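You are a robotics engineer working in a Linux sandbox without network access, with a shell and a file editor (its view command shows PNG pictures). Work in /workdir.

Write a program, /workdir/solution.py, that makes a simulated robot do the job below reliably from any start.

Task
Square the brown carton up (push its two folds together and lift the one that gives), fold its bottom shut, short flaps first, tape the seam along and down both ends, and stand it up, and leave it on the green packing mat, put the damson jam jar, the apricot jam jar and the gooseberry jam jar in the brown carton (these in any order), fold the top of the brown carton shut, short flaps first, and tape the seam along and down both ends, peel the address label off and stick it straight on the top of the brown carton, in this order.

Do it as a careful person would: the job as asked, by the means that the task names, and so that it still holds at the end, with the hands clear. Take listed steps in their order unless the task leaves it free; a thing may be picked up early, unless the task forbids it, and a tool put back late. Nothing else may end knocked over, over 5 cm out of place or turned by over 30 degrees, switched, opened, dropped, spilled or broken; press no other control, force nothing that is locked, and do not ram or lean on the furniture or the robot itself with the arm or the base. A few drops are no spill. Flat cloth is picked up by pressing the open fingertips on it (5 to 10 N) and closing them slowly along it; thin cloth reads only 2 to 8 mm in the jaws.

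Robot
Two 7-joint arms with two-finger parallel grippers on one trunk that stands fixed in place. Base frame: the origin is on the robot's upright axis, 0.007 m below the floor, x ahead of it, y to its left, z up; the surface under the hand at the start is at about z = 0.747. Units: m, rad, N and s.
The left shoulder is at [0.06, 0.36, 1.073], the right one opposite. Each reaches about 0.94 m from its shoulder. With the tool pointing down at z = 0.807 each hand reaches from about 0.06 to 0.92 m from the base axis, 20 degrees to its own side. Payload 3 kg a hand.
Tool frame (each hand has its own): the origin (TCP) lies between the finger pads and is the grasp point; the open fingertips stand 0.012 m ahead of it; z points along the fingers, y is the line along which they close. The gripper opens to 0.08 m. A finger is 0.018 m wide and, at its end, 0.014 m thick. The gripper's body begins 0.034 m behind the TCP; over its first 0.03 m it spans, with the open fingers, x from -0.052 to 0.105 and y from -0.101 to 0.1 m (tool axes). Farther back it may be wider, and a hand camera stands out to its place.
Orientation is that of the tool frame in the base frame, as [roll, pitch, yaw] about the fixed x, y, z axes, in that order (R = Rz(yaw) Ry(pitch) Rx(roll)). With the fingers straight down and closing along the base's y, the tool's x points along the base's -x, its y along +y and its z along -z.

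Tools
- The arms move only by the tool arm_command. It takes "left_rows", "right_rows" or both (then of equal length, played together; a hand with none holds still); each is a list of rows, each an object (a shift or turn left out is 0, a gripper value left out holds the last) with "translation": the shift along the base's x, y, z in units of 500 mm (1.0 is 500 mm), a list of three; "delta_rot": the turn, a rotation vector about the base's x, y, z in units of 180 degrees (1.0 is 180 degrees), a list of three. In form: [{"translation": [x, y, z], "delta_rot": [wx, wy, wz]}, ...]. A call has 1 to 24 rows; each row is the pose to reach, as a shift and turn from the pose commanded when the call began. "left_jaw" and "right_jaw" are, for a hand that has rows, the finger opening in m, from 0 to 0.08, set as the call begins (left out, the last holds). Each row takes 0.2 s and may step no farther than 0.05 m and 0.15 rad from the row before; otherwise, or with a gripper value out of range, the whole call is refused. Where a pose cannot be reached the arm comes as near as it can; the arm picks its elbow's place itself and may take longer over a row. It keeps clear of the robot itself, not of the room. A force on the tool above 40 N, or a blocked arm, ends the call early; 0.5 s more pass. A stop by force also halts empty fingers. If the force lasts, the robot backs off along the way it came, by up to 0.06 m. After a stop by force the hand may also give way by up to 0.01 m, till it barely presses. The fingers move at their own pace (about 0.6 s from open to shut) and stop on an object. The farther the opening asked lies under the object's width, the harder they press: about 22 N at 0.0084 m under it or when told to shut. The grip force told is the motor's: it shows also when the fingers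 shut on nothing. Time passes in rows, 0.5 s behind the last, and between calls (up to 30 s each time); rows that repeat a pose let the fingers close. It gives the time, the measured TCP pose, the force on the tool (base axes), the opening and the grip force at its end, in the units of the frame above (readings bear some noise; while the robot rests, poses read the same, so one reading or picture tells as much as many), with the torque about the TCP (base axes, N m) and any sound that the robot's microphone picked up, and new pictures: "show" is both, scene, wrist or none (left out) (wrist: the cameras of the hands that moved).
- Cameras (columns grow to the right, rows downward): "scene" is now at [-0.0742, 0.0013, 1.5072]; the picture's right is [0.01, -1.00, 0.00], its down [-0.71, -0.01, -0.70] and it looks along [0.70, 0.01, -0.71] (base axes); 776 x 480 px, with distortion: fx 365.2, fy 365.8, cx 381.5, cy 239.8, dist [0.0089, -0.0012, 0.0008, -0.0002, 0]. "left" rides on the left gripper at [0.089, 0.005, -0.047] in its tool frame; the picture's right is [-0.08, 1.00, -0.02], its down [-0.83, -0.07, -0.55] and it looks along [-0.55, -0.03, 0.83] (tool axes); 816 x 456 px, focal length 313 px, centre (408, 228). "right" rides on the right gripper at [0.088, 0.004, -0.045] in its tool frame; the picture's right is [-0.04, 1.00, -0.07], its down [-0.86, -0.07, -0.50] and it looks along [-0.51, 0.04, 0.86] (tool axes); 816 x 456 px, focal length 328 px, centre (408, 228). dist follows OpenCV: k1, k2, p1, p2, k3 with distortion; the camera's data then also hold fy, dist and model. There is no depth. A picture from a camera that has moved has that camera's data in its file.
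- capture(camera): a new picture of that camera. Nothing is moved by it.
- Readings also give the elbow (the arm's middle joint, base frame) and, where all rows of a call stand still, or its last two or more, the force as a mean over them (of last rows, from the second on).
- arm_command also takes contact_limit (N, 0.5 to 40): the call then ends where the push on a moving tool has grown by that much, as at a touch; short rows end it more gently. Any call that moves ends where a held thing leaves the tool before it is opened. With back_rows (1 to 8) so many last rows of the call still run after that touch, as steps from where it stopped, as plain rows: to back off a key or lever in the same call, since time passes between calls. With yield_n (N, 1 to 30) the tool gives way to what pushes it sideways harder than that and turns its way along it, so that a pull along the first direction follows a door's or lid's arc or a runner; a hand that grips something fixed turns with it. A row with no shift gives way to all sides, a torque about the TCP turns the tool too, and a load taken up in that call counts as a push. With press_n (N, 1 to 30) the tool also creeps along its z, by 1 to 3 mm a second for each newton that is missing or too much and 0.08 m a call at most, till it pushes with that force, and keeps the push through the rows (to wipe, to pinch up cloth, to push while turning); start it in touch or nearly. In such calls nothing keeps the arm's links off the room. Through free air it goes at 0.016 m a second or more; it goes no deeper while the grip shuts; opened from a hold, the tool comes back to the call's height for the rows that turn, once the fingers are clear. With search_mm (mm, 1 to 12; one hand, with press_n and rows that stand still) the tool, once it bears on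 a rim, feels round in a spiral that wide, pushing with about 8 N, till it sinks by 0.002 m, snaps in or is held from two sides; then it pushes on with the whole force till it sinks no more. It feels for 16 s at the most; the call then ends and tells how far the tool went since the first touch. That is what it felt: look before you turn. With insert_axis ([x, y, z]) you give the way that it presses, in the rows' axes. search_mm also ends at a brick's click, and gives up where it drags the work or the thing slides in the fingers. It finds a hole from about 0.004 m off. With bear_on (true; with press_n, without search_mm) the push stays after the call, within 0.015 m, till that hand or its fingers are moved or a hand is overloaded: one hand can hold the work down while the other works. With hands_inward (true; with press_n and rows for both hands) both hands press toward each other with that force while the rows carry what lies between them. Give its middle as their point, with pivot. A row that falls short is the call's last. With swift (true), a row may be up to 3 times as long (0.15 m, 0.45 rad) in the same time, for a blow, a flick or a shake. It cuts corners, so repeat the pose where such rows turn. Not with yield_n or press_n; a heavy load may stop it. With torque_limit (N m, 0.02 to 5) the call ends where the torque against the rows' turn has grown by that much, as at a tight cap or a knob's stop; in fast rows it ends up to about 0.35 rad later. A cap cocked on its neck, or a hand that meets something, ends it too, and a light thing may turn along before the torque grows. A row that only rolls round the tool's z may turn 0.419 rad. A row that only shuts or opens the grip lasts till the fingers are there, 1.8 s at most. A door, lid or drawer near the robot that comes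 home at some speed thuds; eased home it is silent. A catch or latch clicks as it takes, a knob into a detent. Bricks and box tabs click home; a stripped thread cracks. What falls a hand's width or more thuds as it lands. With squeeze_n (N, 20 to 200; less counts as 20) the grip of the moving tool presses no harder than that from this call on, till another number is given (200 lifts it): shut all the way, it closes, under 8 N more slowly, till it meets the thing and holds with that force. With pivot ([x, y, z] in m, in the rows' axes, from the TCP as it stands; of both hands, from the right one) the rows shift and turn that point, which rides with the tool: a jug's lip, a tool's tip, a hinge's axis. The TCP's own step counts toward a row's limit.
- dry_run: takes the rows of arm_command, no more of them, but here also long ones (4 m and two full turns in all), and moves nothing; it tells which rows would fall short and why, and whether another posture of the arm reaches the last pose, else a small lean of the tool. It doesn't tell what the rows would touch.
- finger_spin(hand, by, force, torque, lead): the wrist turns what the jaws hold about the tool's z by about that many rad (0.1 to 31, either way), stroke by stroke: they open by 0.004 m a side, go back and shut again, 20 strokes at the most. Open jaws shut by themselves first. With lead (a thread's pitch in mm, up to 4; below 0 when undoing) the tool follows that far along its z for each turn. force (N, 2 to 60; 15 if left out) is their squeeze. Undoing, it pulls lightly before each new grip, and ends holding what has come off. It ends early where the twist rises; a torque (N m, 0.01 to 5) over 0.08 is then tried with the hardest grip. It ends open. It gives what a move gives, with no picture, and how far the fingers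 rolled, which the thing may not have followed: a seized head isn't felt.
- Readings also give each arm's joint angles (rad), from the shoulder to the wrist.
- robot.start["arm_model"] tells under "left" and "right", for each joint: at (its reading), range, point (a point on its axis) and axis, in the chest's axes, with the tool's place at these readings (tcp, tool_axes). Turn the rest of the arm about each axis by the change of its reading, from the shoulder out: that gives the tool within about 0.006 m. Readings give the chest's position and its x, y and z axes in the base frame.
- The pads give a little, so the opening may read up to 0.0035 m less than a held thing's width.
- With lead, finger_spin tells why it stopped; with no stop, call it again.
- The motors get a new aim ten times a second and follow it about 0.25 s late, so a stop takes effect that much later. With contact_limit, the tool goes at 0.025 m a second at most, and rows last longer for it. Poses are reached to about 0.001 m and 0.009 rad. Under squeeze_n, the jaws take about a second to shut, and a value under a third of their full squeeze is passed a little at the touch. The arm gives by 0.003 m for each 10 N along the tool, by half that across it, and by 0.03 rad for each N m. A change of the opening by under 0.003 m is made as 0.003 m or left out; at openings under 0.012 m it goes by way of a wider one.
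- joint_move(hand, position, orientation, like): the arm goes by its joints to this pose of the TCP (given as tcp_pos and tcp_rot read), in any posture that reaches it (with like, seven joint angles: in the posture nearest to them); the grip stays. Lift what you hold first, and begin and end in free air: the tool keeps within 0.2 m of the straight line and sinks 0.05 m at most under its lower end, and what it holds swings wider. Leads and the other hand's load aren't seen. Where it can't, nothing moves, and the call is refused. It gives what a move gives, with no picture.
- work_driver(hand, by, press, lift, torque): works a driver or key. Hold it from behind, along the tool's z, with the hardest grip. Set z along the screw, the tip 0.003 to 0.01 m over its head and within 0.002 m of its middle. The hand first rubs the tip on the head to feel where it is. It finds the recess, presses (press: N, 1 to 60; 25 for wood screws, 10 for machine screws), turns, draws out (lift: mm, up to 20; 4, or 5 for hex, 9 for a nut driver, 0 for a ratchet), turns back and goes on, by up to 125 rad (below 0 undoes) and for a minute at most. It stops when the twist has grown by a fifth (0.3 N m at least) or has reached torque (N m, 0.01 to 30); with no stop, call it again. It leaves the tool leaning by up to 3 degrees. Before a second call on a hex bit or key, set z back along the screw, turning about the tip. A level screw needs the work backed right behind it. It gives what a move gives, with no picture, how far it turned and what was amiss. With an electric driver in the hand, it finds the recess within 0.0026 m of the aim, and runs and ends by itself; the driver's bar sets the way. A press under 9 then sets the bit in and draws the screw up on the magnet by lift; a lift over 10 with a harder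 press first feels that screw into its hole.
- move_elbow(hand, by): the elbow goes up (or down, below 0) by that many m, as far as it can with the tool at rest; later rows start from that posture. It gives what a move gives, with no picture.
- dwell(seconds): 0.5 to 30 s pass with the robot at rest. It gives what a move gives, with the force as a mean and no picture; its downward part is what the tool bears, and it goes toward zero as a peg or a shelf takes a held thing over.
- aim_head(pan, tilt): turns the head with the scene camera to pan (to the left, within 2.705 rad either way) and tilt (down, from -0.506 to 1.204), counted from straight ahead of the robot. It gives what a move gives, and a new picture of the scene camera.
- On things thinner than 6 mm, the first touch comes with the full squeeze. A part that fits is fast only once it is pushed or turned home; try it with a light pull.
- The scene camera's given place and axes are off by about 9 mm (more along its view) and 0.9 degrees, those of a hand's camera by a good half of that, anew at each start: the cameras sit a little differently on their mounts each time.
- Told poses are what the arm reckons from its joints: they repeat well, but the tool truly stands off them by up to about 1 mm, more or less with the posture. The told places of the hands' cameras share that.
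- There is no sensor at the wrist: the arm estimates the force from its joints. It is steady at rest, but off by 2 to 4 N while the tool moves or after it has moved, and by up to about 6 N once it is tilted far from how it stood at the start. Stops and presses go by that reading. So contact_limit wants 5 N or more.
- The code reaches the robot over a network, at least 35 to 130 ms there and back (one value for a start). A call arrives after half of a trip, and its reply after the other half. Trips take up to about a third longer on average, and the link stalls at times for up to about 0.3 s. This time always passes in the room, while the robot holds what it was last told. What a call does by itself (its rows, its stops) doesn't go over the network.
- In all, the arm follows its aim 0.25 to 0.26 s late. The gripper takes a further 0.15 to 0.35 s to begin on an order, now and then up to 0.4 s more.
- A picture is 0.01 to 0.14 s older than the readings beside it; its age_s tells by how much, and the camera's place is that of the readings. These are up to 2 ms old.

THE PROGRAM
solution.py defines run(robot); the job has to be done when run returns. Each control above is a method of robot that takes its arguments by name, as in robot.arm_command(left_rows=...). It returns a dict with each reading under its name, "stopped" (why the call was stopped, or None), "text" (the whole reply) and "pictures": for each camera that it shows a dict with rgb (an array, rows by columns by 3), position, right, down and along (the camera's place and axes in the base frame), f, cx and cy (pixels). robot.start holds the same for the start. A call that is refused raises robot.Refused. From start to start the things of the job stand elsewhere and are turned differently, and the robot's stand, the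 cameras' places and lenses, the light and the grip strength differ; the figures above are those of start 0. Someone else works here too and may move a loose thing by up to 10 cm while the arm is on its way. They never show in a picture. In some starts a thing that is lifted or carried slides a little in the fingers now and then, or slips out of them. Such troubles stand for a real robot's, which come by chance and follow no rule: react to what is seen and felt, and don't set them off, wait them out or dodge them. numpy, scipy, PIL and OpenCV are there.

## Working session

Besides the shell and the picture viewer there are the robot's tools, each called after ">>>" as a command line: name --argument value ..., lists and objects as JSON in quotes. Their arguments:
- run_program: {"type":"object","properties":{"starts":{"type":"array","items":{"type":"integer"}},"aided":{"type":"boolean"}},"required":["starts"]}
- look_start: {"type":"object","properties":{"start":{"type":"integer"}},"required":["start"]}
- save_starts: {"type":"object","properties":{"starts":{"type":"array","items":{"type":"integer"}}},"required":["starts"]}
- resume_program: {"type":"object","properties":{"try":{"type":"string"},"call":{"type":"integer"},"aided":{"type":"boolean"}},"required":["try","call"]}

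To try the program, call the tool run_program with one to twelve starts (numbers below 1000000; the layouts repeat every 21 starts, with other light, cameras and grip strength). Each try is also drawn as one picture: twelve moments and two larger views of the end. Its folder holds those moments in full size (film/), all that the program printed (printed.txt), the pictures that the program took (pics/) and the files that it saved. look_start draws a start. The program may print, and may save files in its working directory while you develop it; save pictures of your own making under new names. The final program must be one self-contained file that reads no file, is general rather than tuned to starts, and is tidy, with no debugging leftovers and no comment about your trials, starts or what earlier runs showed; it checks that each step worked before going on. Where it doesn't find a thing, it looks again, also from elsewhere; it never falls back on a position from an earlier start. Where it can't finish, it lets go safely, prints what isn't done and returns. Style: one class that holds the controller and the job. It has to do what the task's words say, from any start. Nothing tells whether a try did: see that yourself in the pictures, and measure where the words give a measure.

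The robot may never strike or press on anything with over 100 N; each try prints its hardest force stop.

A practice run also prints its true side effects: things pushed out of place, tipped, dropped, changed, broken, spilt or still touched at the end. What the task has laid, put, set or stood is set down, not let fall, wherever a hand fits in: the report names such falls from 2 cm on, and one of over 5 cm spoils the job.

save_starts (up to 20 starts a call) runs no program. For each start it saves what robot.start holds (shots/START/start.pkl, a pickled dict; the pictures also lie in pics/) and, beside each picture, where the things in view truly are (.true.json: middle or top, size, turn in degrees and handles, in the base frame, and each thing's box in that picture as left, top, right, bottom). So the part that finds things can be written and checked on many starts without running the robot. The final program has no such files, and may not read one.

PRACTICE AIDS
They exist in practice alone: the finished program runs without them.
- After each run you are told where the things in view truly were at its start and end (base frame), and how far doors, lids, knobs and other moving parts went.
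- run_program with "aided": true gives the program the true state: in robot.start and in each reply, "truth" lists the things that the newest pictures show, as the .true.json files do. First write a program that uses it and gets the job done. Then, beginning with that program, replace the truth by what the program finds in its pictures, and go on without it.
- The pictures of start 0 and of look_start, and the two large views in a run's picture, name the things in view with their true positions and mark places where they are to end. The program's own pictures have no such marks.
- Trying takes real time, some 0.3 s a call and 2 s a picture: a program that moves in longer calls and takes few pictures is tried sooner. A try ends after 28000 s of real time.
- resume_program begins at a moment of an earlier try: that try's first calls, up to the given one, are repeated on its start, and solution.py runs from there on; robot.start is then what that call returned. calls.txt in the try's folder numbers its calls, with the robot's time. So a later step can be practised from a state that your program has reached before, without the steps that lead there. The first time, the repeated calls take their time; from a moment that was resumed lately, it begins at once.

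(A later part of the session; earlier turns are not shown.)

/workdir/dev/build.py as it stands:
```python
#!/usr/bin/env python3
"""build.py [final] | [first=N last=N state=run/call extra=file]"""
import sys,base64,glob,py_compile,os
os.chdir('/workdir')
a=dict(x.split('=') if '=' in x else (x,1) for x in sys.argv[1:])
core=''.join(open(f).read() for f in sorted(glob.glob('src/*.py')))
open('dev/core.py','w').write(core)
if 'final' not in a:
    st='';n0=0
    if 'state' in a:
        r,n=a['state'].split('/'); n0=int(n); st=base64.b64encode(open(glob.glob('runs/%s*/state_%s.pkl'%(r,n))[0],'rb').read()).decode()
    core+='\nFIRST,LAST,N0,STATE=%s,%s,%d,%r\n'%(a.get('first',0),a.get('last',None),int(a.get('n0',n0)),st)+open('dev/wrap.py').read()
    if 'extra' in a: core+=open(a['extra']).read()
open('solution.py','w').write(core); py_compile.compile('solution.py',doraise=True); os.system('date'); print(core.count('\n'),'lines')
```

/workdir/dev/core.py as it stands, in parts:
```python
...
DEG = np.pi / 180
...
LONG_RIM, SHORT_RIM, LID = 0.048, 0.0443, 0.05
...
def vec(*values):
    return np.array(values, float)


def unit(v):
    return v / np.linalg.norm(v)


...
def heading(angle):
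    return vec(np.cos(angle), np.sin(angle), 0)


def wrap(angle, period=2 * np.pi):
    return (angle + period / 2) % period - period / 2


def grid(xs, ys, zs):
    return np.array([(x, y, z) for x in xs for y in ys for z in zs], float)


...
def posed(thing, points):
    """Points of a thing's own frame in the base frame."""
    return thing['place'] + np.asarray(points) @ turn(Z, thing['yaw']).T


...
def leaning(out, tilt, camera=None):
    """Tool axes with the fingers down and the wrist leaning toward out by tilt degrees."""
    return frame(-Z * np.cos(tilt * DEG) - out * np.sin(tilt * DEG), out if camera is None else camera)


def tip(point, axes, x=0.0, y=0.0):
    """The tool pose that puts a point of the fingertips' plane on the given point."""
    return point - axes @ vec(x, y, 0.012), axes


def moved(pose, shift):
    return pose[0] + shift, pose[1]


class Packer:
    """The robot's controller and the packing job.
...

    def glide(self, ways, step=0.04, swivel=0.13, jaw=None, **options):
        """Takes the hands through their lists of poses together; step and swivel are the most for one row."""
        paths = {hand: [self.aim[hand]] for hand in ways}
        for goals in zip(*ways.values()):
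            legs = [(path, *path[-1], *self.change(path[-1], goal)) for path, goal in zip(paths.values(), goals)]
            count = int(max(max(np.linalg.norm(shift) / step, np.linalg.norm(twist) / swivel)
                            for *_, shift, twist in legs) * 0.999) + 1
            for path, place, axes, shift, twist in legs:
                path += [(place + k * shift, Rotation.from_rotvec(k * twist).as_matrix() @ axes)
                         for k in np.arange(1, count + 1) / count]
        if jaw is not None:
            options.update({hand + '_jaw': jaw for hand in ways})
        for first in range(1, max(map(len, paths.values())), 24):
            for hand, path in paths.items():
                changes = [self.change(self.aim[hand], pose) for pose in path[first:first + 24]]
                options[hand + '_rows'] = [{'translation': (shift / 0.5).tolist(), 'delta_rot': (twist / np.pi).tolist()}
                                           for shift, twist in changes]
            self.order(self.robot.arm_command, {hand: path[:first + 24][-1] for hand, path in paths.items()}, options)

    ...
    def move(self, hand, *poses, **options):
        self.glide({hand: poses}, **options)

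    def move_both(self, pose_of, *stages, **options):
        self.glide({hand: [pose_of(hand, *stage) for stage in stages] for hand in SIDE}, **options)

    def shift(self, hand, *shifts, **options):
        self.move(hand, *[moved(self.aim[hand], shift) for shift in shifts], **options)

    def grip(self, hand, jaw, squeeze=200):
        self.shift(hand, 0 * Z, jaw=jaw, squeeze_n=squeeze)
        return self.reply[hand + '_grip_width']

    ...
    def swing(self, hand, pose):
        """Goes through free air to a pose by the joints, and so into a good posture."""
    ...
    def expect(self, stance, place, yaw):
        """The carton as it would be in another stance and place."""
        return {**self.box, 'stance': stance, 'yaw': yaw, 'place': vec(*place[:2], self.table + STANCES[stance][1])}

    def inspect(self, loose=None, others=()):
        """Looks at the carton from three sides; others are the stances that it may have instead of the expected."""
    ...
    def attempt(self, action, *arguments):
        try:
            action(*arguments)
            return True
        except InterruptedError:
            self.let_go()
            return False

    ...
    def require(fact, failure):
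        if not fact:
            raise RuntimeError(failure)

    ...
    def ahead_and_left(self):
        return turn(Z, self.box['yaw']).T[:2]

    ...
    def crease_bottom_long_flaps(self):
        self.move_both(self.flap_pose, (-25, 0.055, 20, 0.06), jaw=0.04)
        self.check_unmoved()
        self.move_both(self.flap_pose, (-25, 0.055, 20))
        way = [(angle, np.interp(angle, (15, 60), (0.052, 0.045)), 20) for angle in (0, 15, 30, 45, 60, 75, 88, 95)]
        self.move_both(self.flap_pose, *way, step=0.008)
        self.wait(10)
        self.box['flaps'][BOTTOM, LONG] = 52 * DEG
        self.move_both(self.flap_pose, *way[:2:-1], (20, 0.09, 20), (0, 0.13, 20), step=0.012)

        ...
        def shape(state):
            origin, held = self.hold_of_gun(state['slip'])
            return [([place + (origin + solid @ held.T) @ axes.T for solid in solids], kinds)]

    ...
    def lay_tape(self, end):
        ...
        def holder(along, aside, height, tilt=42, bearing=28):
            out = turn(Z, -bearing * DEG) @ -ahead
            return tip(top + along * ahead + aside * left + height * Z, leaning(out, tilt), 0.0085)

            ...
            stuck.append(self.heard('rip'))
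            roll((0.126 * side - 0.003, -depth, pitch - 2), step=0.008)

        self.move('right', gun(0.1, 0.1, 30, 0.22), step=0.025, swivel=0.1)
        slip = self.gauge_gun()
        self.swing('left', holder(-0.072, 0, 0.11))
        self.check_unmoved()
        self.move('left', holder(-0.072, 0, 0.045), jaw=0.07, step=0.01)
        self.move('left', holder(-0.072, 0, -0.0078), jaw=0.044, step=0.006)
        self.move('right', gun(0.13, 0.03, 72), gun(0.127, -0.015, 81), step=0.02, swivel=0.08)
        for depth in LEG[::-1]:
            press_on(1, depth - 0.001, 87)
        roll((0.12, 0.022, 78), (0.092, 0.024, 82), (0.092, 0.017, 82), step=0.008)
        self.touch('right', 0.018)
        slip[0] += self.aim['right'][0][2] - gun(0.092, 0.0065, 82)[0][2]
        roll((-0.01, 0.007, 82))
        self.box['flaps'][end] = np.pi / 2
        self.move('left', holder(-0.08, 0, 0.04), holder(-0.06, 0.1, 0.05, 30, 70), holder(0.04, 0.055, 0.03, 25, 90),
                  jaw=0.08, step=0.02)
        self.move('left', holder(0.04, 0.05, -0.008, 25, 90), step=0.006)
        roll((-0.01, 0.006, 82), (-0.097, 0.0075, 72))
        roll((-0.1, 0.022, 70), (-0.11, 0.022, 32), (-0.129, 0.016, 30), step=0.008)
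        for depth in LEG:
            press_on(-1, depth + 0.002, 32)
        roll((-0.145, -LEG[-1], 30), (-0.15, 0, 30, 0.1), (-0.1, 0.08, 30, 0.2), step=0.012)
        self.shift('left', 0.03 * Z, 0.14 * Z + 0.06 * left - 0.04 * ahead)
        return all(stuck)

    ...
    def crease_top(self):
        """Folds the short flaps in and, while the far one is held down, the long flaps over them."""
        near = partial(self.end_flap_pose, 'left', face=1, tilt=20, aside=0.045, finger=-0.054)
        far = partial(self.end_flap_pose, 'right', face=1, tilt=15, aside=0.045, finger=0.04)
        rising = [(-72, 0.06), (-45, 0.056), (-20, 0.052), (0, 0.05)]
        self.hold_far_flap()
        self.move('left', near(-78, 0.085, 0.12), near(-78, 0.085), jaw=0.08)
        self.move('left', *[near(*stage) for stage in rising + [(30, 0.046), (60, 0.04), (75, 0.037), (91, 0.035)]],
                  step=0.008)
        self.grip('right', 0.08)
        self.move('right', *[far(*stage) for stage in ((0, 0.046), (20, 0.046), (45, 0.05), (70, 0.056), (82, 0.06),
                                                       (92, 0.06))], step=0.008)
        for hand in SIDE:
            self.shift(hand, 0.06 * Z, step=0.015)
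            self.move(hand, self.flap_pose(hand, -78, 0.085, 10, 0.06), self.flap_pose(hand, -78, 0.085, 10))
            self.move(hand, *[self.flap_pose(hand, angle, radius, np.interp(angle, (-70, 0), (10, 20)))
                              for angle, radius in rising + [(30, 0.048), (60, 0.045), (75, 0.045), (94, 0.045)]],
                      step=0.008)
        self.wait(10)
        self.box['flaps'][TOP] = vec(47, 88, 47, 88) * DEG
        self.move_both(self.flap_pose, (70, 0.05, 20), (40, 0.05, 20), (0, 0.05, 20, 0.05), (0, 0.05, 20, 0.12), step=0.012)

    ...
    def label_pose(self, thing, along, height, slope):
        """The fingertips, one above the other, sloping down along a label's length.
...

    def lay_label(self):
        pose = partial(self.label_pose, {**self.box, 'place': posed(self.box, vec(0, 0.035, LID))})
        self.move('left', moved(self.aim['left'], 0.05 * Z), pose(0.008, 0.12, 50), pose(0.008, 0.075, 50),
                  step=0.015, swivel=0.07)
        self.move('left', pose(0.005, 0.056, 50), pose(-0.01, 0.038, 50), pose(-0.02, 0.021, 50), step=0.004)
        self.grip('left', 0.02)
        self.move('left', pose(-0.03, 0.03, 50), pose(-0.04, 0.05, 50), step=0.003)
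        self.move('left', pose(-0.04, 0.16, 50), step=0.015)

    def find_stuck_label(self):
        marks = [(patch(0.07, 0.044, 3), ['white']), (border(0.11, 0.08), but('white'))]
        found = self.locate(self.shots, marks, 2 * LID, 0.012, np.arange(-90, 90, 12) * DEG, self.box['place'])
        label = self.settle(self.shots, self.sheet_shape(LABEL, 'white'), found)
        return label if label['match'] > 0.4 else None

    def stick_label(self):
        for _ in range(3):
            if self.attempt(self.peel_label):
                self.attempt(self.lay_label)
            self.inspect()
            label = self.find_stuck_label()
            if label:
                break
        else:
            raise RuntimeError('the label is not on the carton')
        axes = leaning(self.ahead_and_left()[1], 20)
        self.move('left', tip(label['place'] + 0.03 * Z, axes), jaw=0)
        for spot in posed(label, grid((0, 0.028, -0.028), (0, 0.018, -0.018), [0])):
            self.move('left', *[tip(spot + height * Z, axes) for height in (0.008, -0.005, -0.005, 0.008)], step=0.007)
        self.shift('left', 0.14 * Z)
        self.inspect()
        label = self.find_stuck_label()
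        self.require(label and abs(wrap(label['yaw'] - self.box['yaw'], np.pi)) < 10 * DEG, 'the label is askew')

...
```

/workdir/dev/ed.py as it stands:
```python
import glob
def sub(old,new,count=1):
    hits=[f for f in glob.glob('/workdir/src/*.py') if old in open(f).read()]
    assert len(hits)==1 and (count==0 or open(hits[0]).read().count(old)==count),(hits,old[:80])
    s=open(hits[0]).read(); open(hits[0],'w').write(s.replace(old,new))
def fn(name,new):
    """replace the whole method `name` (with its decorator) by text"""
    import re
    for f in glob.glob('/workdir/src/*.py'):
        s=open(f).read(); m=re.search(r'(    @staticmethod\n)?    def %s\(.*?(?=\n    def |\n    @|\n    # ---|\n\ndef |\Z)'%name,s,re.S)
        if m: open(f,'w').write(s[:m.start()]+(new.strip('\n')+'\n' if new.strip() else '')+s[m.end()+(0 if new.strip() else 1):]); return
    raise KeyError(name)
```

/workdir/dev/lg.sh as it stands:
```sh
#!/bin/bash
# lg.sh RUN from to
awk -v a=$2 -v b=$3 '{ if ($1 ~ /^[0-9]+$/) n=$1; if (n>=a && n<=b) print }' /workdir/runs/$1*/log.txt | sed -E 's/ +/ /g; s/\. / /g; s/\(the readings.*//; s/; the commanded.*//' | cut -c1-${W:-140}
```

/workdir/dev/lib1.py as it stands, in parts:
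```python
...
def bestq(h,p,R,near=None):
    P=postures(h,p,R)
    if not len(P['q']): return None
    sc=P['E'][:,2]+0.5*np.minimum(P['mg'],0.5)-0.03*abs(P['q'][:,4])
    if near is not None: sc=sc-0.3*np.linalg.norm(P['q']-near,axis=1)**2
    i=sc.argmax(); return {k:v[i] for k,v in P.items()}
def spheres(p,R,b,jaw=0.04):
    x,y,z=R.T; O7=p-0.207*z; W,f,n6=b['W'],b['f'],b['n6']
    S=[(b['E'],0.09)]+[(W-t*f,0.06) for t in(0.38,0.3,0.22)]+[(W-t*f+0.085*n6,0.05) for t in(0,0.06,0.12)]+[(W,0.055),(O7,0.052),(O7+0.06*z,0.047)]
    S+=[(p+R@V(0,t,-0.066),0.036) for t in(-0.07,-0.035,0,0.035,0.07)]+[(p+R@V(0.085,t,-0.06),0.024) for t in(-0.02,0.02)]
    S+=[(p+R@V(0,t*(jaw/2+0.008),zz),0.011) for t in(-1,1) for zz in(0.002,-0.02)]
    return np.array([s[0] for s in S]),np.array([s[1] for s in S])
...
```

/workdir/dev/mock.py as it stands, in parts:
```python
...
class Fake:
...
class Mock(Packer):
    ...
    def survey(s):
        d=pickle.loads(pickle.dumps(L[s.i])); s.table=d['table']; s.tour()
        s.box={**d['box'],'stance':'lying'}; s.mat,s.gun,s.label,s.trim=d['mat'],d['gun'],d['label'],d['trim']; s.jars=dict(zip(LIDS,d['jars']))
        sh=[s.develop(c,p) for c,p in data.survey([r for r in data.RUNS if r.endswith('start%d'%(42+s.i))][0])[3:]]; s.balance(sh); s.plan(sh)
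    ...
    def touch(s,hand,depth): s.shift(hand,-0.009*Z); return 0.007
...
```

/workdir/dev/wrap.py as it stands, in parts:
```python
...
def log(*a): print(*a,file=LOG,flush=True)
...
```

```bash
cd /workdir/dev; cat mock.py; cat kin2.py | head -80
```

```text
"""mock.py [layouts...] [-v]: kinematic dry run of the whole job, lists reach and clearance troubles"""
import sys,os,pickle,glob,numpy as np
os.chdir('/tmp'); sys.path.insert(0,'/workdir/dev')
import lib1,data
exec(''.join(open(f).read() for f in sorted(glob.glob('/workdir/src/*.py'))))
np.set_printoptions(precision=3,suppress=True,linewidth=200)
L=pickle.load(open('/workdir/dev/lay.pkl','rb')); L=list(L.values())
def boxdist(C,S):
    o=S[0]; E=np.array([S[4]-o,S[2]-o,S[1]-o]); n=np.linalg.norm(E,axis=1); q=abs((C-S.mean(0))@(E.T/n))-n/2
HANDPTS=np.vstack([grid((-0.032,0,0.032),np.linspace(-0.1,0.1,9),(-0.036,-0.07,-0.1)),grid((-0.052,),(-0.02,0.02),(-0.06,-0.1)),grid((0.06,0.085,0.105),(-0.03,0,0.03),(-0.04,-0.08))])
GUN=[grid((-.05,.05),(-.022,.022),(0,.055))@turn(Z,a*DEG) for a in(0,45,90,135)]+[grid((.03,.12),(-.073,-.02),(0,.055)),grid((-.188,-.06),(-.038,-.016),(0,.044))]
class Fake:
    class Refused(Exception): pass
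    def __init__(s):
        s.P={'left':(vec(.6,.2,1.09),leaning(-X,0)),'right':(vec(.507,-.274,1.033),leaning(-X,0))}; s.q={h:None for h in SIDE}; s.jaw={h:.08 for h in SIDE}; s.t=0; s.S={}; s.rep={}; s.n=0; s.trace=[]
        s.start=s.reply()
    def reply(s):
        o={'t':s.t,'stopped':None,'text':''}
        for h in SIDE: o.update({h+'_tcp_pos':s.P[h][0].tolist(),h+'_tcp_rot':Rotation.from_matrix(s.P[h][1]).as_euler('xyz').tolist(),h+'_wrist_force':[0,0,0],h+'_grip_width':s.jaw[h] or 0.022})
        return o
    def who(s):
        f=sys._getframe(1); c=[]
        while f:
            n=f.f_code.co_name
            if hasattr(Packer,n) and n not in('order','glide','move','shift','move_both','attempt','achieve','work','swing','grip','grasp','touch','home_in','inspect'): c.append(n+(':%d'%f.f_lineno if not c else ''))
            f=f.f_back
        return c[0] if c else 'inspect'
    def note(s,h,k,v):
        d=s.rep.setdefault((s.w,h[0]),{}); d[k]=min(d.get(k,9),v)
    def at(s,h,p,R,free=False):
        s.P[h]=(p,R); b=lib1.bestq(h,p,R,None if free else s.q[h]); J=s.job
        s.trace.append((s.w,h,p,R))
        if b is None:
            u=unit(SHOULDER*(1,-SIDE[h],1)-p); s.note(h,'REACH',-next((d for d in(.005,.01,.02,.03,.05,.08) if lib1.bestq(h,p+d*u,R)),1)); return
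        if not free and s.q[h] is not None: s.note(h,'jump',0.6-abs(b['q']-s.q[h]).max())
        s.q[h]=b['q']; C,r=s.S[h]=lib1.spheres(p,R,b,s.jaw[h])
        H=p+HANDPTS@R.T; A=np.vstack([C[:10],H]); ra=np.r_[r[:10],np.zeros(len(H))]
        s.note(h,'table',(A[:,2]-ra).min()-J.table)
        if J.box is not None and not s.w.startswith(('tip_up','tumble','slide_to','push_square','drag')): s.note(h,'carton',min((boxdist(A,S)-ra).min() for S in J.panels(J.box)))
        A=np.vstack([A,C[17:]]); ra=np.r_[ra,r[17:]]
        if J.label:
            s.note(h,'feeder',(boxdist(A,posed(J.label,grid((-.02,.1),(-.06,.06),(-.075,0))))-ra).min())
            if not s.w.startswith(('take_gun','return_gun','lay_tape')): s.note(h,'gun',min((boxdist(A,posed(J.gun,g))-ra).min() for g in GUN))
            for k,j in J.jars.items():
                if k!=J.cur: q=A-j['place']; q=np.c_[np.hypot(q[:,0],q[:,1])-0.026,q[:,2]]; s.note(h,'jar',(np.linalg.norm(np.maximum(q,0),axis=1)+np.minimum(q.max(1),0)-ra).min())
        if len(s.S)==2: s.note(h,'arms',lib1.gap(*s.S.values()))
    def arm_command(s,**kw):
        s.w=s.who(); P0=dict(s.P); hs=[h for h in SIDE if h+'_rows' in kw]; s.n+=1
        for h in hs: s.jaw[h]=kw.get(h+'_jaw',s.jaw[h]); assert 0<=s.jaw[h]<=0.08
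        for i in range(len(kw[hs[0]+'_rows'])):
            for h in hs:
                r=kw[h+'_rows'][i]; p=P0[h][0]+vec(*r['translation'])*.5; R=Rotation.from_rotvec(vec(*r['delta_rot'])*np.pi).as_matrix()@P0[h][1]
                a,b=Packer.change(s.P[h],(p,R)); assert np.linalg.norm(a)<=.05 and np.linalg.norm(b)<=.15
                s.at(h,p,R)
            s.t+=.2
        s.t+=.6; return s.reply()
    def joint_move(s,hand,position,orientation,like):
        s.w=s.who()+'J'; s.n+=1; p0,R0=s.P[hand]; p,R=vec(*position),Rotation.from_euler('xyz',orientation).as_matrix()
        s.note(hand,'jmlow',min(p0[2],p[2])-s.job.table-0.13)
        s.at(hand,p,R,True); s.t+=2.5; return s.reply()
    def dwell(s,seconds): s.t+=seconds; return s.reply()
class Mock(Packer):
    cur=None; pics=0
    def look(s,*c): s.pics+=len(c); return []
    def check_unmoved(s,*h): s.pics+=1+len(h)
    def calibrate(s,d): pass
    def find_carton(s,shots,box,loose): return {**box,'match':1}
    def survey(s):
        d=pickle.loads(pickle.dumps(L[s.i])); s.table=d['table']; s.tour()
        s.box={**d['box'],'stance':'lying'}; s.mat,s.gun,s.label,s.trim=d['mat'],d['gun'],d['label'],d['trim']; s.jars=dict(zip(LIDS,d['jars']))
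        sh=[s.develop(c,p) for c,p in data.survey([r for r in data.RUNS if r.endswith('start%d'%(42+s.i))][0])[3:]]; s.balance(sh); s.plan(sh)
    def home_in(s,hand,name,find,thing,hover): hover(thing); s.pics+=2; return thing
    def lift_jar(s,kind,h): s.cur=kind; return Packer.lift_jar(s,kind,h)
    def park_jar(s,kind): Packer.park_jar(s,kind); s.cur=None
    def touch(s,hand,depth): s.shift(hand,-0.009*Z); return 0.007
    def grasp(s,hand,a,b): s.grip(hand,0)
    def heard(s,x): return s.robot.n%4==0 or sys._getframe(1).f_lineno>sys._getframe(1).f_code.co_firstlineno+7
    def gauge_gun(s): return np.zeros(3)
    def jar_is_in(s,k,seat): s.move('right', moved(s.seat_pose(seat), 0.18 * Z)); s.jars.pop(k); return True
    def tape_cover(s): return 1
    def holds_label(s): return True
    def find_stuck_label(s): return {**s.box,'place':posed(s.box,vec(0,0.035,LID))}
def go(i):
    f=Fake(); m=Mock(f); m.i=i; f.job=m; m.work(); return f,m
if __name__=='__main__':
    ids=[int(a) for a in sys.argv[1:] if a.isdigit()] or range(21); agg={}
    from multiprocessing import Pool
    def one(i):
        sys.stdout=open('/dev/null','w'); f,m=go(i); return SimpleNamespace(t=f.t,n=f.n,rep=f.rep),SimpleNamespace(pics=m.pics,bay=m.bay,bench=m.bench,spots=m.spots)
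    for i,(f,m) in zip(ids,Pool(2).map(one,ids)):
        if '-q' not in sys.argv: print(i,'t %.0f calls %d pics %d'%(f.t,f.n,m.pics),'bay',m.bay['place'][:2],round(m.bay['yaw']/DEG),'bench',m.bench['place'][:2],*[v[:2] for v in m.spots.values()])
        for k,d in f.rep.items():
            for a,v in d.items():
                if v<(0.004 if a!='jump' else 0): agg.setdefault((k,a),[]).append((i,v))
    for (k,a),v in agg.items():
      if a!='carton' or '-c' in sys.argv: print(*k,a,'min %.3f'%min(x for _,x in v),'all' if len(v)==len(ids) else [i for i,_ in v])
LO=V(-2.86,-1.728,-2.86,0.105,-2.86,-0.576,-3.648); HI=V(2.86,1.728,2.86,3.037,2.86,3.124,2.077)
def sang(a,b,n): return np.arctan2((np.cross(a,b)*n).sum(-1),(a*b).sum(-1))
def postures(h,p,R,n=230):
    m=V(1,-1 if h=='left' else 1,1); p=p*m; x=R[:,0]*m; z=R[:,2]*m; y=np.cross(z,x)
    S=V(0.06,-0.36,1.073); q7=np.tile(np.linspace(LO[6],HI[6],n),2); br=np.repeat([1,-1],n)
    x6=-np.outer(np.cos(q7),x)+np.outer(np.sin(q7),y); n6=np.cross(x6,z)
    W=p-0.207*z-0.088*x6; d=W-S
    with np.errstate(invalid='ignore'):
        q4=0.467+np.arccos(((d*d).sum(1)-0.3266**2-0.3928**2)/(2*0.3266*0.3928))
        df=0.384+0.316*np.cos(q4)+0.0825*np.sin(q4); dp=-0.0825-0.316*np.sin(q4)+0.0825*np.cos(q4)
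        a,b=d@z,(d*x6).sum(1); q6=(np.arctan2(b,a)+br*np.arccos(df/np.hypot(a,b))+np.pi)%(2*np.pi)-np.pi
        f=np.outer(np.cos(q6),z)+x6*np.sin(q6)[:,None]; fp=(d-f*df[:,None])/dp[:,None]; n4=np.cross(f,fp)
        g=f*np.cos(q4)[:,None]-fp*np.sin(q4)[:,None]
        s=np.sign(np.cross(Z,g)[:,0]*n4[:,0]+np.cross(Z,g)[:,1]*n4[:,1])
        q1=np.arctan2(s*g[:,1],s*g[:,0]); q2=s*np.arccos(g[:,2])
        q=np.column_stack([q1,q2,sang(np.column_stack([-np.sin(q1),np.cos(q1),0*q1]),n4,g),q4,sang(n4,n6,f),q6,q7])
        mg=np.minimum(q-LO,HI-q).min(1); ok=mg>0
    E=W-0.384*f+0.0825*fp
    return dict(q=q[ok],mg=mg[ok],E=(E*m)[ok],W=(W*m)[ok],f=(f*m)[ok],n6=(n6*m)[ok],n4=(n4*m)[ok])
def bestq(h,p,R,near=None):
    P=postures(h,p,R)
    if not len(P['q']): return None
    sc=P['E'][:,2]+0.5*np.minimum(P['mg'],0.5)-0.03*abs(P['q'][:,4])
    if near is not None: sc=sc-0.3*np.linalg.norm(P['q']-near,axis=1)**2
    i=sc.argmax(); return {k:v[i] for k,v in P.items()}
def spheres(p,R,b,jaw=0.04):
    x,y,z=R.T; O7=p-0.207*z; W,f,n6=b['W'],b['f'],b['n6']
    S=[(b['E'],0.09)]+[(W-t*f,0.06) for t in(0.38,0.3,0.22)]+[(W-t*f+0.085*n6,0.05) for t in(0,0.06,0.12)]+[(W,0.055),(O7,0.052),(O7+0.06*z,0.047)]
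    S+=[(p+R@V(0,t,-0.066),0.036) for t in(-0.07,-0.035,0,0.035,0.07)]+[(p+R@V(0.085,t,-0.06),0.024) for t in(-0.02,0.02)]
    S+=[(p+R@V(0,t*(jaw/2+0.008),zz),0.011) for t in(-1,1) for zz in(0.002,-0.02)]
    return np.array([s[0] for s in S]),np.array([s[1] for s in S])
def chk(h,poses,zt=0.747,tag=''):
    near=None;out=[]
    for p,R in poses:
        b=bestq(h,p,R,near)
        if b is None: print(tag,'  NONE',p); out.append(None); continue
        near=b['q']; C,r=spheres(p,R,b); low=C[:,2]-r-zt
        print(tag,' q',b['q'].round(2),'mg %.2f Ez %.2f armlow %.3f handlow %.3f'%(b['mg'],b['E'][2],low[:10].min(),low[10:17].min()),'W',b['W'].round(2))
        out.append((C,r))
    return out
def gap(A,B): return (np.linalg.norm(A[0][:,None]-B[0][None],axis=2)-A[1][:,None]-B[1][None]).min()
```

```bash
cd /workdir/dev; export OMP_NUM_THREADS=1; cat > _e.py <<'E'
from ed import *
sub('''    def glide(self, ways, step=0.04, swivel=0.13, jaw=None, **options):
        """Takes the hands through their lists of poses together; step and swivel are the most for one row."""
        paths = {hand: [self.aim[hand]] for hand in ways}
        for goals in zip(*ways.values()):
''','''    def glide(self, ways, step=0.04, swivel=0.13, jaw=None, softly=False, **options):
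        """Takes the hands through their lists of poses together, the last leg softly if so asked.

        Step and swivel are the most for one row.
        """
        paths = {hand: [self.aim[hand]] for hand in ways}
        stages = list(zip(*ways.values()))
        for goals in stages:
            step = 0.002 if softly and goals is stages[-1] else step
''')
sub("""for angle in (0, 15, 30, 45, 60, 75, 88, 95)]
        self.move_both(self.flap_pose, *way, step=0.008)""","""for angle in (0, 15, 30, 45, 60, 72, 83, 95)]
        self.move_both(self.flap_pose, *way, step=0.008, softly=True)""")
sub("""(60, 0.045), (75, 0.045), (94, 0.045)]],
                      step=0.008)""","""(60, 0.045), (80, 0.045), (94, 0.045)]],
                      step=0.008, softly=True)""")
sub("""        self.move('left', holder(-0.072, 0, -0.0078), jaw=0.044, step=0.006)""","""        self.move('left', holder(-0.072, 0, 0.006), holder(-0.072, 0, -0.0078), jaw=0.044, step=0.006, softly=True)""")
sub("""        self.move('left', holder(0.04, 0.05, -0.008, 25, 90), step=0.006)""","""        self.move('left', *[holder(0.04, 0.05, height, 25, 90) for height in (0.006, -0.008)], step=0.008, softly=True)""")
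fn('lay_label','''
    def lay_label(self):
        """Lays the label's free end on the carton, where the right hand holds it while the left comes off its glue."""
        ahead, left = self.ahead_and_left()
        spot = {**self.box, 'place': posed(self.box, vec(-0.036, 0.035, LID))}
        pose = partial(self.label_pose, spot, slope=35)
        pin = tip(posed(spot, 0.034 * X), leaning(ahead, 12))
        self.grip('left', 0, squeeze=20)
        self.move('left', moved(self.aim['left'], 0.04 * Z), pose(-0.017, 0.11), pose(-0.017, 0.055), step=0.015, swivel=0.07)
        self.swing('right', moved(pin, 0.17 * Z - 0.26 * left))
        self.move('right', moved(pin, 0.05 * Z + 0.03 * ahead - 0.15 * left), moved(pin, 0.035 * Z + 0.015 * ahead), jaw=0)
        self.move('left', pose(-0.017, 0.042), pose(-0.025, 0.022), step=0.004)
        self.move('right', moved(pin, 0.007 * Z), step=0.006)
        self.touch('right', 0.015)
        self.grip('left', 0.012)
        self.move('left', pose(-0.05, 0.035), step=0.003)
        self.move('left', pose(-0.08, 0.15), step=0.02)
        self.shift('right', 0.03 * Z, 0.16 * Z - 0.15 * left, step=0.02)
''')
fn('stick_label','''
    def press_label(self, label):
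        axes = leaning(self.ahead_and_left()[1], 20)
        self.move('left', tip(label['place'] + 0.03 * Z, axes), jaw=0)
        for spot in posed(label, grid((0, 0.028, -0.028), (0, 0.018, -0.018), [0])):
            self.move('left', moved(self.aim['left'], 0.012 * Z), tip(spot + 0.007 * Z, axes), tip(spot - 0.003 * Z, axes),
                      step=0.01, softly=True)
        self.shift('left', 0.15 * Z)

    def stick_label(self):
        on_feeder, pressed = True, False
        for _ in range(4):
            label = self.find_stuck_label()
            if label:
                pressed = self.attempt(self.press_label, label)
            elif not on_feeder or self.attempt(self.peel_label):
                self.attempt(self.lay_label)
            self.inspect()
            if pressed:
                break
            on_feeder = self.find_label(self.shots, self.label['place'])
        label = self.find_stuck_label()
        self.require(pressed and label, 'the label is not on the carton')
        self.require(abs(wrap(label['yaw'] - self.box['yaw'], np.pi)) < 10 * DEG, 'the label is askew')
''')
E
python _e.py; python - <<'E'
s=open('mock.py').read()
s=s.replace("""    def find_stuck_label(s): return {**s.box,'place':posed(s.box,vec(0,0.035,LID))}""","""    laid=False
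    def lay_label(s): Packer.lay_label(s); s.laid=True
    def find_label(s,*a): return None
    def find_stuck_label(s): return s.laid and {**s.box,'place':posed(s.box,vec(-0.036,0.035,LID))}""")
s=s.replace("if v<(0.004 if a!='jump' else 0)","if v<(float(os.environ.get('LIM',0.004)) if a!='jump' else 0)")
open('mock.py','w').write(s)
E
time LIM=0.03 python mock.py -q -c | grep label
```

```text
peel_label:1290 l table min 0.024 [0, 2, 3, 4, 5, 6, 7, 10, 11, 17, 18, 19, 20]
peel_label:1291 l table min 0.008 all
peel_label:1291 l feeder min 0.018 all
peel_label:1292 l table min 0.008 all
peel_label:1292 l feeder min 0.011 all
peel_label:1293 l table min 0.008 all
peel_label:1293 l feeder min 0.008 all
peel_label:1294 l table min 0.011 all
peel_label:1294 l feeder min 0.008 all
lay_label:1306 l carton min 0.012 all
lay_label:1308 r arms min 0.008 all
lay_label:1309 l carton min 0.012 all
lay_label:1309 l arms min 0.008 all
lay_label:1310 l carton min 0.014 [0, 1, 2, 3, 4, 5, 6, 7, 10, 11, 12, 13, 14, 16, 17, 18, 19, 20]
lay_label:1310 l arms min 0.008 all
lay_label:1311 l arms min -0.049 all
lay_label:1312 r arms min -0.046 all
lay_label:1305 r arms min -0.003 [2, 5, 6, 7, 8, 9, 12, 13, 19]
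lay_label:1303 l carton min 0.024 [5, 18, 19]
lay_label:1306 l arms min -0.000 [5, 7, 8, 9, 12, 13, 19]
lay_label:1307 r arms min 0.014 [5, 7, 8, 13, 16, 19]
real	1m25.350s
user	2m29.102s
sys	0m2.325s
```

```bash
cd /workdir/dev; export OMP_NUM_THREADS=1; cat > _a.py <<'E'
from mock import *
def gp(A,B):
    D=np.linalg.norm(A[0][:,None]-B[0][None],axis=2)-A[1][:,None]-B[1][None]; i,j=np.unravel_index(D.argmin(),D.shape); return '%3d(%d,%d)'%(1000*D.min(),i,j)
for i in range(21):
    f=Fake(); m=Mock(f); m.i=i; f.job=m; m.survey(); m.box=m.expect('upright',m.bench['place'],0.0)
    spot={**m.box,'place':posed(m.box,vec(-0.036,0.035,LID))}
    Lp=m.label_pose(spot,-0.025,0.022,35); Lh=m.label_pose(spot,-0.017,0.055,35)
    S=lambda h,P:lib1.spheres(*P,lib1.bestq(h,*P),0.0)
    out=[]
    for o,t,c in ((0,12,0),(0,20,0),(-45,20,0),(-60,30,0)):
        P=tip(posed(spot,0.034*X),leaning(heading(o*DEG),t,heading(c*DEG)))
        out.append(gp(S('left',Lp),S('right',P))+gp(S('left',Lh),S('right',P)) if lib1.bestq('right',*P) else 'reach')
    print(i,m.bench['place'][:2],'fing',Lp[1][:,2].round(2),'cam',Lp[1][1,0].round(1),*out,sep=' ')
E
python _a.py
```

```text
0 [ 0.668 -0.061] fing [ 0.8   0.2  -0.56] cam 1.0  26(7,5) -2(14,7)  44(7,6) 18(14,7)  37(14,7)  5(14,4)  37(14,11) 13(14,4)
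1 [ 0.713 -0.112] fing [ 0.81  0.11 -0.57] cam 1.0  29(14,7) -2(14,7)  43(7,6) 17(14,7)  39(14,7)  6(14,4)  37(14,11) 15(14,4)
2 [ 0.715 -0.1  ] fing [ 0.8   0.2  -0.56] cam 1.0  27(7,6) -4(14,7)  37(7,6) 16(7,6)  36(14,7)  7(14,4)  37(14,11) 13(14,4)
3 [ 0.667 -0.06 ] fing [ 0.8   0.23 -0.56] cam 1.0  29(14,7) -2(14,7)  46(7,6) 17(14,7)  36(14,7)  6(14,4)  37(14,11) 12(14,4)
4 [ 0.695 -0.078] fing [ 0.8   0.22 -0.56] cam 1.0  29(14,7) -3(14,7)  41(7,6) 17(14,7)  35(14,7)  7(14,4)  37(14,11) 12(14,4)
5 [ 0.68  -0.024] fing [ 0.74  0.42 -0.52] cam 0.9  25(7,6) -3(14,7)  36(7,6) 13(7,6)  31(14,7)  2(14,7)  35(14,7) 10(14,4)
6 [ 0.682 -0.07 ] fing [ 0.79  0.25 -0.55] cam 1.0  28(14,7) -3(14,7)  42(7,6) 16(14,7)  35(14,7)  6(14,4)  37(14,11) 12(14,4)
7 [ 0.721 -0.075] fing [ 0.8   0.19 -0.56] cam 1.0  19(7,6) -3(7,6)  22(7,6)  2(7,6)  37(14,7)  5(14,4)  37(14,11) 12(14,4)
8 [ 0.66 -0.06] fing [ 0.82  0.   -0.57] cam 1.0  18(7,5)  3(14,7)  44(7,5) 17(14,4)  38(14,4)  5(14,4)  37(14,10) 17(14,4)
9 [ 0.672 -0.098] fing [ 0.82  0.   -0.57] cam -1.0  24(7,5)  1(10,7)  48(10,12) 20(10,4)  38(10,11)  6(10,4)  37(10,10) 18(10,4)
10 [ 0.686 -0.182] fing [ 0.78  0.29 -0.55] cam 1.0  26(14,7) -6(14,7)  44(14,7) 13(14,7)  30(14,7)  0(14,7)  36(14,11) 15(14,4)
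11 [ 0.687 -0.074] fing [ 0.79  0.28 -0.55] cam 1.0  28(14,7) -4(14,7)  42(7,6) 16(14,7)  33(14,7)  6(14,7)  36(14,11) 12(14,4)
12 [ 0.701 -0.141] fing [ 0.82 -0.09 -0.57] cam -1.0  26(7,5)  1(10,7)  46(7,6) 20(10,7)  37(10,11)  7(10,4)  35(10,10) 20(10,4)
13 [ 0.722 -0.092] fing [ 0.82  0.08 -0.57] cam 1.0  25(7,5) -1(14,7)  29(7,6) 12(7,6)  39(14,4)  5(14,4)  37(14,11) 15(14,4)
14 [ 0.71  -0.075] fing [ 0.82  0.09 -0.57] cam 1.0  24(7,5)  0(14,7)  34(7,6) 17(7,6)  38(14,4)  5(14,4)  37(14,11) 14(14,4)
15 [ 0.711 -0.104] fing [ 0.82  0.   -0.57] cam 1.0  23(7,5)  0(14,7)  38(7,6) 20(14,7)  38(14,11)  6(14,4)  37(14,10) 17(14,4)
16 [ 0.686 -0.062] fing [ 0.81  0.12 -0.57] cam 1.0  22(7,5)  0(14,7)  39(7,6) 20(14,7)  39(14,4)  5(14,4)  37(14,11) 14(14,4)
17 [ 0.678 -0.096] fing [ 0.81  0.12 -0.57] cam 1.0  27(7,5) -2(14,7)  47(7,6) 18(14,7)  39(14,7)  6(14,4)  37(14,11) 15(14,4)
18 [ 0.691 -0.084] fing [ 0.77  0.36 -0.54] cam 0.9  28(14,7) -4(14,7)  43(14,13) 14(14,7)  31(14,7)  2(14,7)  36(14,11) 13(14,4)
19 [ 0.704 -0.003] fing [ 0.75  0.4  -0.53] cam 0.9   7(7,6)-17(7,6) reach  33(14,7)  6(14,7)  35(14,11)  7(14,4)
20 [ 0.682 -0.055] fing [ 0.81  0.15 -0.57] cam 1.0  24(7,5) -1(14,7)  40(7,6) 19(14,7)  38(14,4)  4(14,4)  37(14,11) 13(14,4)
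```

```bash
cd /workdir/dev; export OMP_NUM_THREADS=1; cat > _e.py <<'E'
from ed import *
fn('lay_label','''
    def lay_label(self):
        """Lays the label's free end on the carton, where the right hand holds it while the left comes off its glue."""
        ahead, left = self.ahead_and_left()
        spot = {**self.box, 'place': posed(self.box, vec(-0.036, 0.035, LID))}
        pose = partial(self.label_pose, spot, slope=35)
        pin = tip(posed(spot, 0.034 * X), leaning(unit(ahead - left), 22, 2 * ahead - left))
        way = [moved(pin, shift) for shift in (0.17 * Z - 0.26 * left, 0.04 * Z + 0.01 * ahead - 0.12 * left, 0.025 * Z)]
        self.grip('left', 0, squeeze=20)
        self.move('left', moved(self.aim['left'], 0.04 * Z), pose(-0.017, 0.11), pose(-0.017, 0.055), step=0.015, swivel=0.07)
        self.move('left', pose(-0.017, 0.042), pose(-0.025, 0.022), step=0.004)
        self.move('right', *way, jaw=0)
        self.move('right', moved(pin, 0.009 * Z), step=0.006)
        self.touch('right', 0.016)
        self.grip('left', 0.012)
        self.move('left', pose(-0.055, 0.032), step=0.003)
        self.move('right', *way[::-1], step=0.025)
        self.move('left', pose(-0.06, 0.16), step=0.02)
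''')
E
python _e.py; cat > mq.py <<'E'
"""mq.py: mock only the label step"""
from mock import *
def one(i):
    f=Fake(); m=Mock(f); m.i=i; f.job=m; m.survey(); m.box=m.expect('upright',m.bench['place'],0.0); m.box['flaps'][:]=np.pi/2; m.box['angle']=np.pi/2; m.jars={}; m.inspect(); f.rep={}; m.stick_label(); return f.rep
from multiprocessing import Pool
agg={}
for i,rep in enumerate(Pool(2).map(one,range(21))):
    for k,d in rep.items():
        for a,v in d.items():
            if v<(0.025 if a!='jump' else 0): agg.setdefault((k,a),[]).append((i,v))
for (k,a),v in agg.items():
    if 'peel' not in k[0]: print(*k,a,'min %.3f'%min(x for _,x in v),'all' if len(v)==21 else [i for i,_ in v])
E
python mq.py
```

```text
lay_label:1305 l carton min 0.012 [0, 2, 3, 4, 5, 6, 7, 10, 11, 18, 19, 20]
lay_label:1307 r carton min 0.017 all
lay_label:1308 r carton min 0.008 all
lay_label:1309 l carton min 0.012 [0, 2, 3, 4, 5, 6, 7, 10, 11, 18, 19, 20]
lay_label:1310 l carton min 0.014 [0, 2, 3, 4, 5, 6, 10, 11, 18, 19]
lay_label:1304 l carton min 0.024 [5, 19]
lay_label:1306 r arms min 0.016 [5, 6, 10, 11, 18, 19]
lay_label:1307 r arms min 0.018 [5, 10, 11, 18, 19]
```

```bash
cd /workdir/dev; cat > x1.py <<'E'
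def custom(d):
    d.lay_label(); d.inspect(); log('   ',[t for k,t in d.robot.T.items() if 'label' in k and 'feeder' not in k]); d.stick_label(); log(d.find_stuck_label())
E
./build.py state=059_start69/528 n0=541 extra=dev/x1.py
```

```text
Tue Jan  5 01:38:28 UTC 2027
1477 lines
```

>>> resume_program --try "059_start69" --call 541 --aided true

```text
start 69: the program ran to its end; ended at 920 s after 39 calls; force stops 0; side effects: none; picture: runs/063_start69/film.png
truly, at the start (base frame, m): brown carton middle [0.746, -0.003, 0.743], turned -95.0 degrees; green packing mat top [0.725, -0.038, 0.741], turned -91.0 degrees; damson jam jar middle [0.557, -0.114, 0.772], turned 89.0 degrees; brown carton inside top [0.704, 0.001, 0.814], turned -95.0 degrees; apricot jam jar middle [0.664, -0.269, 0.772], turned -26.0 degrees; gooseberry jam jar middle [0.908, -0.211, 0.772], turned -105.0 degrees; address label middle [0.698, 0.215, 0.816], turned -95.0 degrees; brown carton back bottom flap middle [0.651, -0.135, 0.752], turned to 0.0 degrees (shut 90.0, open 0.0); label feeder middle [0.737, 0.211, 0.778], turned -95.0 degrees; brown carton back wall middle [0.734, -0.142, 0.752], turned to 178.0 degrees (shut 90.0, open 0.0); brown carton left bottom flap middle [0.669, 0.034, 0.749], turned to 0.0 degrees (shut 90.0, open 0.0); brown carton front bottom flap middle [0.662, 0.004, 0.743], turned to 0.0 degrees (shut 90.0, open 0.0); brown carton left wall middle [0.748, 0.027, 0.749], turned to 2.0 degrees (shut 90.0, open 0.0); brown carton back top flap middle [0.818, -0.149, 0.752], turned to 0.0 degrees (shut 90.0, open 0.0); red tape gun middle [0.815, -0.411, 0.77], turned 39.0 degrees; brown carton left top flap middle [0.828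, 0.02, 0.749], turned to 0.0 degrees (shut 90.0, open 0.0)
truly, at the end (base frame, m): brown carton middle [0.683, -0.002, 0.791], turned -2.0 degrees; address label middle [0.644, -0.039, 0.841], turned -93.0 degrees; label feeder middle [0.737, 0.211, 0.778], turned -95.0 degrees; brown carton front top flap middle [0.681, -0.038, 0.839], turned to 90.2 degrees (shut 90.0, open 0.0); brown carton back top flap middle [0.678, -0.11, 0.839], turned to 90.2 degrees (shut 90.0, open 0.0); brown carton back wall middle [0.677, -0.146, 0.791], turned to 90.1 degrees (shut 90.0, open 0.0); brown carton left top flap middle [0.614, -0.071, 0.835], turned to 89.9 degrees (shut 90.0, open 0.0); brown carton right top flap middle [0.746, -0.077, 0.835], turned to 89.9 degrees (shut 90.0, open 0.0); red tape gun middle [0.822, -0.41, 0.77], turned 43.0 degrees; brown carton left wall middle [0.578, -0.07, 0.791], turned to 89.9 degrees (shut 90.0, open 0.0); brown carton right wall middle [0.782, -0.078, 0.791], turned to 89.9 degrees (shut 90.0, open 0.0)
truly, parts that move: brown carton back bottom flap turns from 90 (shut) to 0 (open) degrees: 0 at the start, 0 to 0 on the way, 0 at the end; brown carton back wall turns from 90 (shut) to 0 (open) degrees: 178 at the start, 90.1 to 178 on the way, 90.1 at the end; brown carton left bottom flap turns from 90 (shut) to 0 (open) degrees: 0 at the start, 0 to 0 on the way, 0 at the end; brown carton front bottom flap turns from 90 (shut) to 0 (open) degrees: 0 at the start, 0 to 0 on the way, 0 at the end; brown carton left wall turns from 90 (shut) to 0 (open) degrees: 2 at the start, 2 to 89.9 on the way, 89.9 at the end; brown carton back top flap turns from 90 (shut) to 0 (open) degrees: 0 at the start, 0 to 90.3 on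 the way, 90.2 at the end; brown carton left top flap turns from 90 (shut) to 0 (open) degrees: 0 at the start, 0 to 90 on the way, 89.9 at the end; brown carton front top flap turns from 90 (shut) to 0 (open) degrees: 90.3 at the start, 90.2 to 90.3 on the way, 90.2 at the end
```

```bash
cd /workdir/dev; ./lg.sh 063 541 600 | cut -c1-120
```

```text
542 t854 grip<lay_label:203 L[ 0.681 -0.043 0.925] F[0 2 0] w0.0004 
543 t857 lay_label<custom:1304 L[ 0.619 -0.041 0.903] F[2 1 2] w0.0004 
544 t860 lay_label<custom:1305 L[ 0.61 -0.041 0.87 ] F[2 1 1] w0.0004 
545 t864 lay_label<custom:1306 R[ 0.682 -0.044 0.877] F[ 2 -1 -1] w0.0000 
546 t865 lay_label<custom:1307 R[ 0.682 -0.043 0.861] F[ 2 0 -2] w0.0000 
547 t866 touch<lay_label:217 R[ 0.682 -0.043 0.86 ] F[ 2 0 -1] w0.0000 
548 t866 touch<lay_label:217 R[ 0.682 -0.043 0.859] F[ 1 0 -1] w0.0000 
549 t867 touch<lay_label:217 R[ 0.682 -0.043 0.858] F[0 2 1] w0.0000 
550 t868 touch<lay_label:217 R[ 0.682 -0.043 0.857] F[-1 1 3] w0.0000 
551 t869 touch<lay_label:217 R[ 0.682 -0.043 0.857] F[-1 1 6] w0.0000 
552 t870 grip<lay_label:203 L[ 0.61 -0.04 0.87] F[2 1 0] w0.0124 
553 t873 lay_label<custom:1310 L[ 0.581 -0.038 0.88 ] F[2 1 0] w0.0124 
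554 t876 lay_label<custom:1311 R[ 0.671 -0.303 1.023] F[ 1 -1 -1] w0.0000 
555 t878 lay_label<custom:1312 L[ 0.576 -0.039 1.008] F[ 3 1 -1] w0.0124 
556 t881 swing<stand_by:259 L[0.66 0.165 1.081] F[0 0 1] w0.0124 
557 t883 swing<stand_by:259 R[ 0.66 -0.315 1.081] F[-1 0 -2] w0.0000 
558 t884 inspect<inspect:689 L[0.66 0.165 1.081] F[-1 0 1] w0.0796 R[ 0.66 -0.315 1.081] F[ 0 0 -2] w0.0793 
559 t886 wait<look:211 L[0.66 0.165 1.081] F[0 0 1] w0.0796 R[ 0.66 -0.315 1.081] F[-1 0 -2] w0.0793 
562 == inspect upright [ 0.68 -0.075 0.791] yaw -2.7 ang 89.8 [88 90 88 90 90 90 90 90.] match 0.83
 TRUE err [-0 -0.8 0.6] rpy [ 0 -0 177.7] ang 89.9 [nan nan nan nan 90 90 90 90.]
 [{'name': 'address label', 'centre': [0.644, -0.039, 0.841], 'size': [0.058, 0.087, 0.0], 'yaw': -93.0, 'tilt': 0, 'foo
563 t888 press_label<act:1322 L[ 0.645 -0.036 0.882] F[0 1 1] w0.0000 
564 t891 press_label<act:1324 L[ 0.644 -0.036 0.856] F[-4 2 13] w0.0000 
565 t894 press_label<act:1324 L[ 0.645 -0.017 0.856] F[-4 2 12] w0.0000 
566 t896 press_label<act:1324 L[ 0.643 -0.054 0.856] F[-5 2 12] w0.0000 
567 t899 press_label<act:1324 L[ 0.672 -0.037 0.856] F[-7 0 11] w0.0000 
568 t902 press_label<act:1324 L[ 0.673 -0.019 0.856] F[-6 1 11] w0.0000 
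569 t904 press_label<act:1324 L[ 0.671 -0.056 0.856] F[-4 5 11] w0.0000 
570 t907 press_label<act:1324 L[ 0.616 -0.034 0.856] F[-5 2 13] w0.0000 
571 t910 press_label<act:1324 L[ 0.617 -0.016 0.856] F[-4 3 13] w0.0000 
572 t912 press_label<act:1324 L[ 0.615 -0.052 0.856] F[-5 4 12] w0.0000 
573 t914 press_label<act:1326 L[ 0.615 -0.051 1 ] F[-1 2 0] w0.0000 
574 t916 swing<stand_by:259 L[0.66 0.164 1.082] F[-1 0 1] w0.0000 
575 t917 swing<stand_by:259 R[ 0.66 -0.315 1.081] F[2 0 0] w0.0793 
576 t919 inspect<inspect:689 L[0.659 0.165 1.081] F[0 1 1] w0.0796 R[ 0.66 -0.315 1.082] F[2 0 0] w0.0793 
577 t920 wait<look:211 L[0.659 0.165 1.081] F[0 1 1] w0.0796 R[ 0.66 -0.314 1.081] F[2 0 0] w0.0793 
580 == inspect upright [ 0.68 -0.075 0.791] yaw -2.7 ang 89.7 [88 90 88 90 90 90 90 90.] match 0.84
 TRUE err [-0.2 -0.8 0.6] rpy [ 0 0 177.7] ang 89.9 [nan nan nan nan 90 90 90 90.]
{'place': array([ 0.644, -0.04 , 0.841]), 'yaw': np.float64(-0.055799981923788516), 'score': np.float64(0.93652445369406
580 #### END t920 cpu 2
```

```bash
cd /workdir; ls runs/063_start69; python - <<'E'
import cv2
im=cv2.imread('runs/063_start69/film.png'); print(im.shape); h=im.shape[0]; cv2.imwrite('pics/m.png',im[int(h*0.58):])
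E
```

```text
calls.txt
film
film.png
hist.pkl
log.txt
pics
printed.txt
solution.py
state_562.pkl
state_580.pkl
(1000, 1280, 3)
```

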